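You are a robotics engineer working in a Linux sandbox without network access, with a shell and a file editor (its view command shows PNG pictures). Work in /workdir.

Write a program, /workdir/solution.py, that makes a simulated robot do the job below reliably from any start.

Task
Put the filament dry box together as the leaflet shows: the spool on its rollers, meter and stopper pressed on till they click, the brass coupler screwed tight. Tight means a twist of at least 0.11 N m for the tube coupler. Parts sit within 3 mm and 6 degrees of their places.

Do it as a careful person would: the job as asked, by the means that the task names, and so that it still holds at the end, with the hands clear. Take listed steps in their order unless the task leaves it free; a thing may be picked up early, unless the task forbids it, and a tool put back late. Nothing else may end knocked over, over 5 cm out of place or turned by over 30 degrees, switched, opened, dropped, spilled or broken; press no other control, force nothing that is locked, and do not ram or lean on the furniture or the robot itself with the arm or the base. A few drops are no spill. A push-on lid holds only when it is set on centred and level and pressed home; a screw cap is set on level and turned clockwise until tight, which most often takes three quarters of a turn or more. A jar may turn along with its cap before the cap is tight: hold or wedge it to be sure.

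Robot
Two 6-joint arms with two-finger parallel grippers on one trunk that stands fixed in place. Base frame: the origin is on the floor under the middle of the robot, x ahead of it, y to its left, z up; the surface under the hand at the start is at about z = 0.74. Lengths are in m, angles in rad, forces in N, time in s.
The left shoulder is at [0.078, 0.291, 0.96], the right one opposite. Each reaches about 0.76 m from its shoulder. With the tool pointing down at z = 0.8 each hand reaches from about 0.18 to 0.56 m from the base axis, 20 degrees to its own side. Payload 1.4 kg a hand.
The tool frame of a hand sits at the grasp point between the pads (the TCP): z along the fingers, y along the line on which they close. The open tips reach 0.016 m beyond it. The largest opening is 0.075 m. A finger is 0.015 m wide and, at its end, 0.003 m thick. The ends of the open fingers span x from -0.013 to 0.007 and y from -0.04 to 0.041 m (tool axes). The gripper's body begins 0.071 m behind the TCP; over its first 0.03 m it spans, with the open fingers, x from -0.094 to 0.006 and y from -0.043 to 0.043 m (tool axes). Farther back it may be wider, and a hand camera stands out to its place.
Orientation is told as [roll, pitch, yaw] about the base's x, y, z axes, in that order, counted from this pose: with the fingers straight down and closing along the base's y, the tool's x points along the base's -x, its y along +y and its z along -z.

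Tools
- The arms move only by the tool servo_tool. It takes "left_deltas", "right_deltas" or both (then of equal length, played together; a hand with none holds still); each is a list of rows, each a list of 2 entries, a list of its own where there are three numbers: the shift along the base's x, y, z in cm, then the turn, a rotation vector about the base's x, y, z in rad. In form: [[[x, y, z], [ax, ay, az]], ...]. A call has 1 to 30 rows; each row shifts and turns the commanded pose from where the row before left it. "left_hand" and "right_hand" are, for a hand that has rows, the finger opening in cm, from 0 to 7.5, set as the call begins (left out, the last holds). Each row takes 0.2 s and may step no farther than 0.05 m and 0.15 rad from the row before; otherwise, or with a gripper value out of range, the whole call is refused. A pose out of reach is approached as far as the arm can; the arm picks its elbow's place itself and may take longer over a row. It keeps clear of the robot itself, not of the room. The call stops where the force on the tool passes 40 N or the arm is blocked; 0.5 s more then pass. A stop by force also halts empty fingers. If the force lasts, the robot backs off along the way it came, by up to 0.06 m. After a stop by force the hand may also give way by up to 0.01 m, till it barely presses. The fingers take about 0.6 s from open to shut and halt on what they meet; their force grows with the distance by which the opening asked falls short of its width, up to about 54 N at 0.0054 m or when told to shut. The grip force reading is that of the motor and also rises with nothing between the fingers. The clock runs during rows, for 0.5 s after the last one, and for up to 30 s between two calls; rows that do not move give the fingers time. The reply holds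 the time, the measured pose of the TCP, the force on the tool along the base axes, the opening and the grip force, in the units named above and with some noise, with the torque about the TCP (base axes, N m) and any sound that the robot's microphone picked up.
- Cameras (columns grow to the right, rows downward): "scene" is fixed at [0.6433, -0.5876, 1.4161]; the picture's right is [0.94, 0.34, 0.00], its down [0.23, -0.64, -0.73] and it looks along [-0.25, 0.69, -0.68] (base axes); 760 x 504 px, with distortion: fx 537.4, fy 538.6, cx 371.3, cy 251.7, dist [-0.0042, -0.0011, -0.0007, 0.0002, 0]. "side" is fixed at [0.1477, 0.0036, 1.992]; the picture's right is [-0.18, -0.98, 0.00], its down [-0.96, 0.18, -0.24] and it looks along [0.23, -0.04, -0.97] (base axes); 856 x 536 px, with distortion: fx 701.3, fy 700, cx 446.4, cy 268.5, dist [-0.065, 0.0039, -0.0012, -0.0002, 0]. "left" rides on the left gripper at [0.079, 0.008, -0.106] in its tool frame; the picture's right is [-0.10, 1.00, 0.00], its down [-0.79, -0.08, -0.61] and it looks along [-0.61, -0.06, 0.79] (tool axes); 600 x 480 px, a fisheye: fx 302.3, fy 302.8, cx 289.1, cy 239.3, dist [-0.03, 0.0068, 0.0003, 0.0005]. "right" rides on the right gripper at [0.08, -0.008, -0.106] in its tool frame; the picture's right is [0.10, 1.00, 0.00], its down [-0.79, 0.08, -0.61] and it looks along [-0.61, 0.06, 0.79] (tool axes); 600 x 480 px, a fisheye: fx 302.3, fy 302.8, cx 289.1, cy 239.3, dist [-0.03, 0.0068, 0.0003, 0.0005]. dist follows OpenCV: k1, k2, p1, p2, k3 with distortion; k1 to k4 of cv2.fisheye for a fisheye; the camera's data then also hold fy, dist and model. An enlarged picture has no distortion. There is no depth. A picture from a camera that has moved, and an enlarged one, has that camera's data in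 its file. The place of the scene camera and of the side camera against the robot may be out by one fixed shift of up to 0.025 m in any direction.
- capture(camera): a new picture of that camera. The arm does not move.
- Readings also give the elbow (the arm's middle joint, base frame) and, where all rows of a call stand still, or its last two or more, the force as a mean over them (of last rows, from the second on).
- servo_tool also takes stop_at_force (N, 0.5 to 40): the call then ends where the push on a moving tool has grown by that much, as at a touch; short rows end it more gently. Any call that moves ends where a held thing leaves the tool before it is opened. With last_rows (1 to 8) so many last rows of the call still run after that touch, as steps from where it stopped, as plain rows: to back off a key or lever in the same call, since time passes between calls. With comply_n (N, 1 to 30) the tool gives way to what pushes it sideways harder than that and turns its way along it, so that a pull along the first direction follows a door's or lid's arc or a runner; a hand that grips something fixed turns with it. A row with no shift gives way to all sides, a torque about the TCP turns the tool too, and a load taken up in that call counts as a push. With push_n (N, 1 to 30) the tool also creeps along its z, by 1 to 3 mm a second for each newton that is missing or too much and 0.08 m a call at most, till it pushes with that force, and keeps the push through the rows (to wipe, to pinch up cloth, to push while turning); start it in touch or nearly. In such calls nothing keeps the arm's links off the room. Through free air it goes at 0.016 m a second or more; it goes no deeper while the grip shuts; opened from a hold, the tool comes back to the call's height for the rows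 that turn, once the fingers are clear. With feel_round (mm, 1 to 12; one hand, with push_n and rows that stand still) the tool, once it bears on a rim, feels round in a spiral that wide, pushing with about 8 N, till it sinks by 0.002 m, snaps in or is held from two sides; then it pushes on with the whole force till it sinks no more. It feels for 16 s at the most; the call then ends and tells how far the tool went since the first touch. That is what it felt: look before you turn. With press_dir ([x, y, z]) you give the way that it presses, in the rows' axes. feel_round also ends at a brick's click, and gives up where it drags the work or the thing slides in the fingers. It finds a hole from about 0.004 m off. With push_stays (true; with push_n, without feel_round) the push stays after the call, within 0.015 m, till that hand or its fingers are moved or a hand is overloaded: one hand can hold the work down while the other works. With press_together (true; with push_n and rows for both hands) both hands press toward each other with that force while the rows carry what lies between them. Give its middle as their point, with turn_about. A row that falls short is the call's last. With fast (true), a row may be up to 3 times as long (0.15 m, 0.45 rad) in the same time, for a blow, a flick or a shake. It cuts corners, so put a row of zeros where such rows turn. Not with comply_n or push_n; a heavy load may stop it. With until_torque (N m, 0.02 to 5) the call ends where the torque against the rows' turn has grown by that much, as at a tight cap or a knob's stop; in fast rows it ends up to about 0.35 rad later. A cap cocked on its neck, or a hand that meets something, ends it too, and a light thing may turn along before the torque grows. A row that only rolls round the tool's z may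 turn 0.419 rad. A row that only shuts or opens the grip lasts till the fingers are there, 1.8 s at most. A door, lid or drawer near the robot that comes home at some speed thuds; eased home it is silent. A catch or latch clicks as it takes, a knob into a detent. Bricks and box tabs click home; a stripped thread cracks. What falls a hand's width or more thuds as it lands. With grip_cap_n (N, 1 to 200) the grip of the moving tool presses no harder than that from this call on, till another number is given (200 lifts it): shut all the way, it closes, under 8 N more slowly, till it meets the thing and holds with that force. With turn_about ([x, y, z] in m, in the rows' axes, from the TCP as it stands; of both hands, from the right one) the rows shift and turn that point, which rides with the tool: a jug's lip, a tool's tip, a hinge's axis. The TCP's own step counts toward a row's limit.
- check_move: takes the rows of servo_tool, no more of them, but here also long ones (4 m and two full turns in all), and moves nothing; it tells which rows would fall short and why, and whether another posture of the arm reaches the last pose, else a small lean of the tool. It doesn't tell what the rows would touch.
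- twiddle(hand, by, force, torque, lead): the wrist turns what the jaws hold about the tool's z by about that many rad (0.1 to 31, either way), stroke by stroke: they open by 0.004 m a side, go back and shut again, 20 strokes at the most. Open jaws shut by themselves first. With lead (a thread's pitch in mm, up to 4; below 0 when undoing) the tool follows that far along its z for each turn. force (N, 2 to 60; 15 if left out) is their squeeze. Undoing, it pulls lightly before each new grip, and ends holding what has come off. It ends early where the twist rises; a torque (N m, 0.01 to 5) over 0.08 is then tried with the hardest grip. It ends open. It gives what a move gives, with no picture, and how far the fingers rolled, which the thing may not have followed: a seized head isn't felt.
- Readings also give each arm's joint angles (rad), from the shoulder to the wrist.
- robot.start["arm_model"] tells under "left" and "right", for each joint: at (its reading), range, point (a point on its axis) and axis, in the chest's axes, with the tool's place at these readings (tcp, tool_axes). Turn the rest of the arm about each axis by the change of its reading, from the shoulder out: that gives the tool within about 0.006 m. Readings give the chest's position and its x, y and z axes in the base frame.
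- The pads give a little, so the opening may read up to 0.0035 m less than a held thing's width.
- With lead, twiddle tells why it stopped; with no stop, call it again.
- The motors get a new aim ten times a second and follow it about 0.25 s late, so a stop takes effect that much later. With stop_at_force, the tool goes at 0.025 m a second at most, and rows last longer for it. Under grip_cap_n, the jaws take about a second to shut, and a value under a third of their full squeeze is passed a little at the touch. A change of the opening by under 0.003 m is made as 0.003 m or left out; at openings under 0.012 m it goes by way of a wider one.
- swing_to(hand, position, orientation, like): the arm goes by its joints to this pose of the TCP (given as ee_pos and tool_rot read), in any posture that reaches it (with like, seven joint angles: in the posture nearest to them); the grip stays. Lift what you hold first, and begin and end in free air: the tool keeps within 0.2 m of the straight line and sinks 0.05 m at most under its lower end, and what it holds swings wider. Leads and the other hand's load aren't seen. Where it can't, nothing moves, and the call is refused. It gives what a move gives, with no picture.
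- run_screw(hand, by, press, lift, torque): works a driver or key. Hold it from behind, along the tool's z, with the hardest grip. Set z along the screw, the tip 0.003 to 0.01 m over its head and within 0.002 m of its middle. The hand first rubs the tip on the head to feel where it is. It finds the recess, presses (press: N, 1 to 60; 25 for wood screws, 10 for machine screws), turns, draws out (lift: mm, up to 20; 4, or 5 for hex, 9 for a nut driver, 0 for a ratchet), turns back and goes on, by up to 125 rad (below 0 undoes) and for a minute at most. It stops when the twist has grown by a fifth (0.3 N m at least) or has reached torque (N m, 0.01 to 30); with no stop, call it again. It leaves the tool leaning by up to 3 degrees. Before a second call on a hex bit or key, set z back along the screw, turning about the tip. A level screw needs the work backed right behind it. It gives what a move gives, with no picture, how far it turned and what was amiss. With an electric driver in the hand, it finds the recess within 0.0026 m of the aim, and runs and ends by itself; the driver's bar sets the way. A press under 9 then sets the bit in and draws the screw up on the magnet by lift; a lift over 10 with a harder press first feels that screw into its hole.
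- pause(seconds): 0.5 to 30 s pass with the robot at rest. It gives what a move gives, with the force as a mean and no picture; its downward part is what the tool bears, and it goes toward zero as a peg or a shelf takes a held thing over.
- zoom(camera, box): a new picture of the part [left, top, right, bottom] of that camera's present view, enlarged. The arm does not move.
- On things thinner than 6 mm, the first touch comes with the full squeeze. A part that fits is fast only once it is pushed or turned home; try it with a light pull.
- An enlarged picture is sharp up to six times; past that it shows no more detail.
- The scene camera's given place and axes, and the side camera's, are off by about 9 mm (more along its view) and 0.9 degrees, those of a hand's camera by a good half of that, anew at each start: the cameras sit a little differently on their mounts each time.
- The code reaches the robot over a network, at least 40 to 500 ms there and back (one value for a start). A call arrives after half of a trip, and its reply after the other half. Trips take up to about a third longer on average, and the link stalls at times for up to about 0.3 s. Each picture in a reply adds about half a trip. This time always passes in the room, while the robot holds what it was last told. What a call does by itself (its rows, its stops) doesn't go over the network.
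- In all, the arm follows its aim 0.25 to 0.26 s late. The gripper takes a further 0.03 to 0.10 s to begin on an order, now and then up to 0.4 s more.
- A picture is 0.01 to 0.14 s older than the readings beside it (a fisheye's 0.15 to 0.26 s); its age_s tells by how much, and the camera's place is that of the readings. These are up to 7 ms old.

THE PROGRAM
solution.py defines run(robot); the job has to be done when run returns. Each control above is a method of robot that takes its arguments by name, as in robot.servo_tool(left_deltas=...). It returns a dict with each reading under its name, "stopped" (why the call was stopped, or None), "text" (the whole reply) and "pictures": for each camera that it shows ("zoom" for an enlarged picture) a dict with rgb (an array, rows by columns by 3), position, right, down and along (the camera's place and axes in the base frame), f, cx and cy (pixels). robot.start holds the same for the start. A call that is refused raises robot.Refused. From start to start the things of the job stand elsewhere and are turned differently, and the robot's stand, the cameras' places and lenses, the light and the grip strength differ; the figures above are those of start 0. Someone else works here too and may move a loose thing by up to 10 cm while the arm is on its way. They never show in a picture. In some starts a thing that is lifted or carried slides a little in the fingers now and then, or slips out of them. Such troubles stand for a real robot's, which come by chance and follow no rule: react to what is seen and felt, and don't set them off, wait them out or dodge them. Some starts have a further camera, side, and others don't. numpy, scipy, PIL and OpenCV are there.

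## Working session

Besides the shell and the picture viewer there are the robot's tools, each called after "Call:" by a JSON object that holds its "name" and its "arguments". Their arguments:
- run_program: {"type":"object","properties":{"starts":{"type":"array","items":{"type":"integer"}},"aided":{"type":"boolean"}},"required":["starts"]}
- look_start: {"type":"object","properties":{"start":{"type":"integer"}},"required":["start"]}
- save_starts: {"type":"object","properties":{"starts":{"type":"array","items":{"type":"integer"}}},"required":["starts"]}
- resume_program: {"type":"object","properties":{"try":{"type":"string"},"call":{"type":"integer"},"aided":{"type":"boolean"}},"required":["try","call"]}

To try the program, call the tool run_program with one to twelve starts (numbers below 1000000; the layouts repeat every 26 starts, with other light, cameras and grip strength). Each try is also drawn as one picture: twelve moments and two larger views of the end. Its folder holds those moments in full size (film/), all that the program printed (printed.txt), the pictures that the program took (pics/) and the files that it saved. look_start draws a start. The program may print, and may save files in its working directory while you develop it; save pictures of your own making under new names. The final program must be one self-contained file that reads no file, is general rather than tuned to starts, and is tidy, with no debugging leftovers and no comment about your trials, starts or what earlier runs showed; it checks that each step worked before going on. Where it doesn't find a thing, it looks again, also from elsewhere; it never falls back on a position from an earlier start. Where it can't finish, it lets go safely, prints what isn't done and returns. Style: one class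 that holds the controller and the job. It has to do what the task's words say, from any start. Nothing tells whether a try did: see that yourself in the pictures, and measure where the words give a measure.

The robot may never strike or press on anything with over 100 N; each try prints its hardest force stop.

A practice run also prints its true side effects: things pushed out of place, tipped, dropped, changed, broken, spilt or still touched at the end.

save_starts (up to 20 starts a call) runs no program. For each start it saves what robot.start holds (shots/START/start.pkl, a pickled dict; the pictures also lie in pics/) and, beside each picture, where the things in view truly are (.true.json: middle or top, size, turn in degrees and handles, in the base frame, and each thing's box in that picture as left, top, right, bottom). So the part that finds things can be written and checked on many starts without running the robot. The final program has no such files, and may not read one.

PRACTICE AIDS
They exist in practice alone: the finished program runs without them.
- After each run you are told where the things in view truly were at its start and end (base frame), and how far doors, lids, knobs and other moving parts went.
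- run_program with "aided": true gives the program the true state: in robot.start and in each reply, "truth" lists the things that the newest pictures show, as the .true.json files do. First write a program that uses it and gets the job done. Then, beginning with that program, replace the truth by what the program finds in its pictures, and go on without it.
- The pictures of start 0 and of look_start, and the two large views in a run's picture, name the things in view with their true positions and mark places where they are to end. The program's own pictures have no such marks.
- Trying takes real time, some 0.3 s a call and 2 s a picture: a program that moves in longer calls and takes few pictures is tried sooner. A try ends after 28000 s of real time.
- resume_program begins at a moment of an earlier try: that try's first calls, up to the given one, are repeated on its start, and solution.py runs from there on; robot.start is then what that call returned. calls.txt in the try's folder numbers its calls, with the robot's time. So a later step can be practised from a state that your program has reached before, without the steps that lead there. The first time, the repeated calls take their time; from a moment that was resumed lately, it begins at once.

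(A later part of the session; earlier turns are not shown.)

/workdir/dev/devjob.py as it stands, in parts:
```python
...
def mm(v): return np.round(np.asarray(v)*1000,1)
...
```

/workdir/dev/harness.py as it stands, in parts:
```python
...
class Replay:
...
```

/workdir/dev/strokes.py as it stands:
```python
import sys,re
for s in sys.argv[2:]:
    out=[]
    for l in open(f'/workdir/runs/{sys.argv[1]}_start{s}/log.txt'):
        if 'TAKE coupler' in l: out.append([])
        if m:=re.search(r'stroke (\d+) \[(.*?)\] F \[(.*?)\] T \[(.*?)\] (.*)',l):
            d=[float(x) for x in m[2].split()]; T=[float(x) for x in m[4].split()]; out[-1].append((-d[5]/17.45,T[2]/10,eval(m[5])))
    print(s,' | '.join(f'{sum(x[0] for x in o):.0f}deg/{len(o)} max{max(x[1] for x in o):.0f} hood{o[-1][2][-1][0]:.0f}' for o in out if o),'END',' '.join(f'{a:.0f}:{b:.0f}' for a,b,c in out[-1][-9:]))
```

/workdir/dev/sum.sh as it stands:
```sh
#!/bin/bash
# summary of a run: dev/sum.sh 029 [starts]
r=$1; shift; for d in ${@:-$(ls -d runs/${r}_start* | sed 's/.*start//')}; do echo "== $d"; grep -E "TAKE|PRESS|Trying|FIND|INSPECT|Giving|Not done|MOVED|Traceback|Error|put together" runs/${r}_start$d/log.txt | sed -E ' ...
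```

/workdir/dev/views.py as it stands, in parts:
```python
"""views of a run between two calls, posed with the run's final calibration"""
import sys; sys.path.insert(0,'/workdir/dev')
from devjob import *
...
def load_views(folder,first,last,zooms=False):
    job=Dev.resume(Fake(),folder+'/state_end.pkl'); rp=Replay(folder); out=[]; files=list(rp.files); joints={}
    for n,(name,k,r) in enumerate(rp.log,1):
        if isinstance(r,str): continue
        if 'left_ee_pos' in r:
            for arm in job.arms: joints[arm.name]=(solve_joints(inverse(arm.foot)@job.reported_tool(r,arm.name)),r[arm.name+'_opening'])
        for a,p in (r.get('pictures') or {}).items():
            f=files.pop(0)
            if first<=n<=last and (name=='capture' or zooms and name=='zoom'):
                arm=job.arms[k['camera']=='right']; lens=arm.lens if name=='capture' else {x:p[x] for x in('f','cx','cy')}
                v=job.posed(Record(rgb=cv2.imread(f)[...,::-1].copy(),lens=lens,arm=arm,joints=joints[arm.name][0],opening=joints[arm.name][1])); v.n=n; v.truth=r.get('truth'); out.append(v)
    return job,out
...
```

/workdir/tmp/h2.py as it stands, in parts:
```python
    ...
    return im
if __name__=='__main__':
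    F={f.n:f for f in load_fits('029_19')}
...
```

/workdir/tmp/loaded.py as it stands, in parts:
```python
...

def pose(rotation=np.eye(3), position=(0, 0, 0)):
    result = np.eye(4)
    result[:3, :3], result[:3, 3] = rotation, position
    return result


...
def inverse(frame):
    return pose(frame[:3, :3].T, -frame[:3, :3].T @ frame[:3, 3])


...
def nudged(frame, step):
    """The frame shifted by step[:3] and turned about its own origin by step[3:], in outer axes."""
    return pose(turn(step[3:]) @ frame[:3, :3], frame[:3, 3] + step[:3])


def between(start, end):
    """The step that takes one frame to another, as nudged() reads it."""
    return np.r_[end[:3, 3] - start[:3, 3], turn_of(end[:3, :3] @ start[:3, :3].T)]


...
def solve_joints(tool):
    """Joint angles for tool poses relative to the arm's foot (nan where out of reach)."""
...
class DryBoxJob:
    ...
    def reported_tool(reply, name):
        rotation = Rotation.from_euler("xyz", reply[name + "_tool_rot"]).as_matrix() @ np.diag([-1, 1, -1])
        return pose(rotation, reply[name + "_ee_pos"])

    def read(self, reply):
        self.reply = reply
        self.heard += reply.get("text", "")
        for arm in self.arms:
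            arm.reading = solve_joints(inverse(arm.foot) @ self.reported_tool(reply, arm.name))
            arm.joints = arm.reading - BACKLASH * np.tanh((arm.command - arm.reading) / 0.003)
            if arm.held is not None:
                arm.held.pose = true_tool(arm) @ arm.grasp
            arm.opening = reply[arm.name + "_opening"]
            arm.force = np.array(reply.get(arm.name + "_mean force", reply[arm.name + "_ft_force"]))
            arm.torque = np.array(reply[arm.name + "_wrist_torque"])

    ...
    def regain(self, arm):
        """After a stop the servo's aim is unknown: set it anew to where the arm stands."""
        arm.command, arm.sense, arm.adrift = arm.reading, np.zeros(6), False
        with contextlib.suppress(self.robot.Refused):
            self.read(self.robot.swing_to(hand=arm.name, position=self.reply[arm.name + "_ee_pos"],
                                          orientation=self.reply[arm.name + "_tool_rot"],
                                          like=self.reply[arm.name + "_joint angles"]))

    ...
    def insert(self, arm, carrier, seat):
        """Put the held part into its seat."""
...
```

```bash
cd /workdir && cat > dev/lag.py <<'E'
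"""command vs reading per call: lag.py folder first last arm"""
import sys; sys.path.insert(0,'/workdir/dev')
from views import *
def lags(folder):
    job,_=load_views(folder,0,0); rp=Replay(folder); cmd={a.name:job.reported_tool(rp.start,a.name) for a in job.arms}
    for n,(name,kw,r) in enumerate(rp.log,1):
        if isinstance(r,str) or 'left_ee_pos' not in r: continue
        for arm in job.arms:
            rows=kw.get(arm.name+'_deltas')
            if name=='swing_to' and kw['hand']==arm.name:
                cmd[arm.name]=job.reported_tool({arm.name+'_ee_pos':kw['position'],arm.name+'_tool_rot':kw['orientation']},arm.name)
            if not rows: continue
            for s,t in rows: cmd[arm.name]=nudged(cmd[arm.name],np.r_[np.array(s)/100,t])
            T=job.reported_tool(r,arm.name)
            yield n,arm,solve_joints(inverse(arm.foot)@cmd[arm.name]),solve_joints(inverse(arm.foot)@T),between(T,cmd[arm.name]),r,rows
if __name__=='__main__':
    a,b=map(int,sys.argv[2:4])
    for n,arm,c,q,d,r,rows in lags(sys.argv[1]):
        if a<=n<=b: print(n,arm.name,len(rows),'q',np.round(q*100),'lag',mm(c-q).round(),'d',mm(d).round(),'F',r[arm.name+'_ft_force'],'play',mm(arm.play).round())
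E
python3 dev/lag.py runs/032_start29 280 300
```

```text
280 left 3 q [-51.  75. 125.  83.  10. -48.] lag [  5. -49.  -3. -18.  -7.  12.] d [  9.  -3.  25. -36. -59.  -9.] F [3.9, -2.9, -2.5] play [ 8. 20. 16. 15. 15. 16.]
281 left 3 q [-51.  74. 125.  83.  10. -47.] lag [  4. -49.  -4. -17.  -5.  13.] d [  9.  -3.  25. -34. -60.  -9.] F [4.1, -3.5, -3.3] play [ 8. 20. 16. 15. 15. 16.]
282 left 3 q [-51.  74. 125.  83.  10. -47.] lag [  4. -48.  -5. -17.  -4.  17.] d [  9.  -3.  25. -32. -60. -14.] F [5.0, -3.7, -1.5] play [ 8. 20. 16. 15. 15. 16.]
285 left 4 q [-51.  75. 125.  83.  10. -46.] lag [  5.  13. -11. -12.  -7.  10.] d [ 5. -1. -2. -7. -6. -7.] F [-0.8, 1.5, -1.3] play [ 8. 20. 16. 15. 15. 16.]
286 left 5 q [-52.  79. 121.  86.  11. -48.] lag [ -8.  24. -41.  11.  20. -18.] d [  5.  -4.  -0.   8. -14.  15.] F [-6.1, 4.7, -2.5] play [ 8. 20. 16. 15. 15. 16.]
289 left 2 q [-52.  79. 121.  86.  11. -48.] lag [-0. -1.  2. -2. -1.  0.] d [-0. -0. -0. -1. -0. -1.] F [0.1, 0.5, -0.6] play [ 8. 20. 16. 15. 15. 16.]
290 left 1 q [-52.  79. 121.  86.  11. -48.] lag [ 0. -1.  2. -2. -1.  1.] d [ 0.  0. -0. -1. -0. -1.] F [0.3, -0.4, 0.1] play [ 8. 20. 16. 15. 15. 16.]
291 left 10 q [-53.  71. 117.  98.  11. -50.] lag [ -6. -26. -39.  27.  -1. -10.] d [  2.  -5.  22. -23. -32.   3.] F [-0.2, -0.1, -2.3] play [ 8. 20. 16. 15. 15. 16.]
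293 left 30 q [-73. 110.  60. 131.   5. 120.] lag [  3. -11.  55. -44. -11.  20.] d [  0.  -0.  -9.  -5.   6. -18.] F [1.9, -1.5, 0.9] play [ 8. 20. 16. 15. 15. 16.]
294 left 3 q [-73. 111.  65. 127.   5. 122.] lag [  7. -21.  25. -16. -13.  15.] d [  2.   1.   4. -16.  -2. -10.] F [4.0, -4.2, 0.1] play [ 8. 20. 16. 15. 15. 16.]
296 left 2 q [-74. 111.  66. 127.   5. 122.] lag [-0. -3. -5. -1.  1. -1.] d [ 1. -1.  3. -6. -8.  1.] F [2.0, -2.4, 1.1] play [ 8. 20. 16. 15. 15. 16.]
297 left 1 q [-74. 110.  67. 126.   5. 122.] lag [ -0.   5. -22.   7.   2.  -1.] d [ 2. -2.  3. -6. -9.  1.] F [-3.8, 3.0, -1.7] play [ 8. 20. 16. 15. 15. 16.]
298 left 6 q [-74. 112.  56. 136.   5. 122.] lag [ -0.  22. -15.  18.   2.  -1.] d [-2.  2. -7. 18. 17.  1.] F [-5.8, 5.3, -1.4] play [ 8. 20. 16. 15. 15. 16.]
299 left 30 q [ 63.  27. 149. 131.   2.  15.] lag [  1. -27.  20. -18. -14. -26.] d [  1.  -3.   3.   2. -30.  26.] F [3.3, 2.4, 2.1] play [ 8. 20. 16. 15. 15. 16.]
300 left 8 q [ 80.  18. 161. 129.   1.   1.] lag [ -1. -21.  12.  -9.  -8. -18.] d [  1.  -2.   3.   7. -19.  16.] F [2.5, 2.5, 1.2] play [ 8. 20. 16. 15. 15. 16.]
```

```bash
cd /workdir && W=1700 dev/sum.sh 032 62 26 28 32 49; python3 dev/strokes.py 032 62 26 28 32 49 | cut -c1-400
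```

```text
== 62
27 MOVED hood to [369. 149. 829.]|38 rol1 R 0.58/22|69 rol2 R 0.50/12|99 car1 L 0.19/13|143 car2 R 0.23/10|182 INSP*|188 spool R 0.38/4|216 INSP*|221 hood R 1.44/45|!! the hood is not where it was.|224 FIND hood [436.2 145.4 746.2]|235 hood R 0.87/33|!! the stopper is not where it was.|285 FIND stopper [247.8 169.2 751.6]|295 stopper L 5.07/11 to board|318 stopper R 1.89/47|355 PRESS stopper R 5.67/15|367 meter R 0.68/19|400 PRESS meter R 6.32/15|412 coupler R 1.14/31|449 INSPECT ['coupler']|457 coupler R 4.64/30|486 coupler R 4.72/40|516 coupler R 4.57/40|545 coupler R 4.89/40|576 coupler R 4.64/40|606 coupler R 4.70/40|637 coupler R 4.90/40|667 coupler R 4.81/40|704 coupler R 4.81/40|721 INSP*|The dry box is put together.
== 26
41 stopper R 1.71/31 to board|48 MOVED rolto [ 382. -308.  757.]|60 rol1 R 0.22/10|100 rol2 R 0.51/9|!! the rol2 is not where it was.|102 FIND rol2 [ 374.8 -282.8  757.3]|110 rol2 R 0.46/12|158 car1 R 0.85/30|196 car2 R 1.53/50|234 INSP*|240 spool R 0.25/6|271 INSP*|276 hood L 3.30/5 to board|297 hood R 1.29/40|340 stopper R 0.31/10|385 PRESS stopper R 5.33/15|403 meter R 0.96/30|434 PRESS meter L 7.52/25|449 coupler R 0.53/18|493 coupler R 3.93/29|520 coupler R 3.95/29|548 coupler R 3.95/30|574 coupler R 3.98/29|604 coupler R 3.91/30|632 coupler R 4.09/30|658 coupler R 4.20/30|687 coupler R 3.93/30|704 INSP*|The dry box is put together.
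== 28
39 rol1 R 0.50/20|40 MOVED rolto [ 476. -341.  751.]|!! the rol1 is not where it was.|41 FIND rol1 [ 438.4 -291.4  754.9]|49 rol1 R 0.91/23|86 rol2 R 0.88/18|99 MOVED rolto [ 398. -173.  759.]|140 car1 L 1.75/40|181 car2 L 0.40/17|215 INSP*|222 spool R 0.51/12|270 INSP*|275 hood L 1.27/46|325 stopper L 1.04/27|355 PRESS stopper L 7.90/25|369 meter R 0.73/19|423 PRESS meter R 6.82/25|434 coupler L 0.43/19|472 coupler L 3.99/29|498 coupler L 4.16/39|530 coupler L 4.11/40|558 coupler L 4.15/40|590 coupler L 3.98/29|621 coupler L 4.13/29|647 coupler L 4.21/29|678 coupler L 4.25/40|701 INSP*|The dry box is put together.
== 32
43 meter R 0.99/20 to board|64 rol1 R 0.03/3|95 rol2 R 0.91/18|100 MOVED rolto [ 353. -415.  758.]|107 MOVED rolto [ 351. -422.  756.]|!! the R hand met something.|119 MOVED rolto [369.   1. 757.]|!! the rol2 is not where it was.|120 FIND rol2 [357.4 -19.8 756.2]|128 rol2 R 0.86/19|159 car1 R 0.00/1|189 car2 R 0.61/19|231 INSP*|237 spool R 4.82/10 to board|259 spool R 0.00/1|302 INSP*|307 hood R 0.54/29|!! the hood slipped out of the fingers.|320 FIND hood [432.8  85.3 904.3]|331 hood R 0.50/28|390 stopper R 0.41/20|!! the stopper slipped out of the fingers.|401 FIND stopper [410.3  -2.  909.7]|409 stopper R 7.52/48 to board|437 stopper R 1.81/50|475 PRESS stopper R 5.70/15|489 meter R 0.60/20|521 INSPECT ['meter']|524 PRESS meter R 4.55/15|537 coupler R 0.32/13|571 coupler R 3.39/20|599 coupler R 3.39/19|630 coupler R 3.41/19|657 coupler R 3.47/30|684 coupler R 3.39/19|713 coupler R 3.62/20|742 coupler R 3.38/19|766 INSP*|The dry box is put together.
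== 49
43 stopper L 3.91/20 to board|!! the L arm was stopped (out of reach).|59 stopper L 7.79/15 to board|!! the L arm was stopped (out of reach).|72 stopper R 7.86/14 to board|84 MOVED stopper to [ 196. -195.  748.]|96 rol1 R 0.03/4|131 rol2 R 1.50/29|190 car1 R 0.08/10|234 car2 L 1.59/9|264 INSP*|272 spool R 0.00/2|309 INSP*|314 hood L 1.22/45|373 stopper R 5.96/30 to board|!! the stopper slipped out of the fingers.|384 FIND stopper [ 224.2 -142.5  786.2]|394 stopper L 6.53/29 to board|422 stopper R 2.59/40|452 PRESS stopper R 3.30/5|465 meter R 1.03/4|493 PRESS meter R 5.00/15|507 coupler R 0.90/10|570 coupler R 2.00/1|604 coupler R 2.00/1|639 coupler R 2.00/1|672 coupler R 2.00/1|711 coupler R 2.02/1|727 INSP*|The dry box is put together.
62 11deg/4 max8 hood-60 | 131deg/13 max11 hood-60 | 136deg/13 max12 hood-60 | 142deg/14 max12 hood-60 | 139deg/14 max11 hood-59 | 128deg/13 max10 hood-59 | 133deg/13 max13 hood-59 | 137deg/13 max11 hood-59 | 130deg/19 max37 hood-61 | 2deg/1 max36 hood-62 END 2:36
26 92deg/10 max10 hood-91 | 144deg/14 max11 hood-91 | 148deg/14 max11 hood-91 | 148deg/14 max11 hood-90 | 150deg/14 max9 hood-90 | 156deg/15 max13 hood-91 | 148deg/14 max9 hood-91 | 95deg/15 max47 hood-92 | 7deg/3 max37 hood-92 END 3:18 3:27 2:37
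28 78deg/9 max11 hood90 | 142deg/14 max11 hood90 | 153deg/15 max12 hood90 | 151deg/14 max11 hood90 | 151deg/14 max10 hood90 | 145deg/14 max10 hood90 | 151deg/14 max11 hood90 | 107deg/15 max39 hood88 | 15deg/6 max42 hood87 END 2:21 3:16 3:13 3:21 2:33 2:42
32 36deg/6 max8 hood90 | 170deg/16 max8 hood90 | 171deg/16 max11 hood90 | 173deg/16 max11 hood90 | 167deg/16 max12 hood90 | 173deg/16 max10 hood90 | 168deg/16 max11 hood89 | 26deg/10 max34 hood89 END 2:13 3:19 3:19 3:23 3:27 3:23 3:26 3:21 2:34
49 199deg/18 max9 hood-90 | 227deg/20 max10 hood-91 | 227deg/20 max10 hood-91 | 221deg/19 max11 hood-92 | 214deg/25 max34 hood-92 | 1deg/1 max43 hood-92 END 1:43
```

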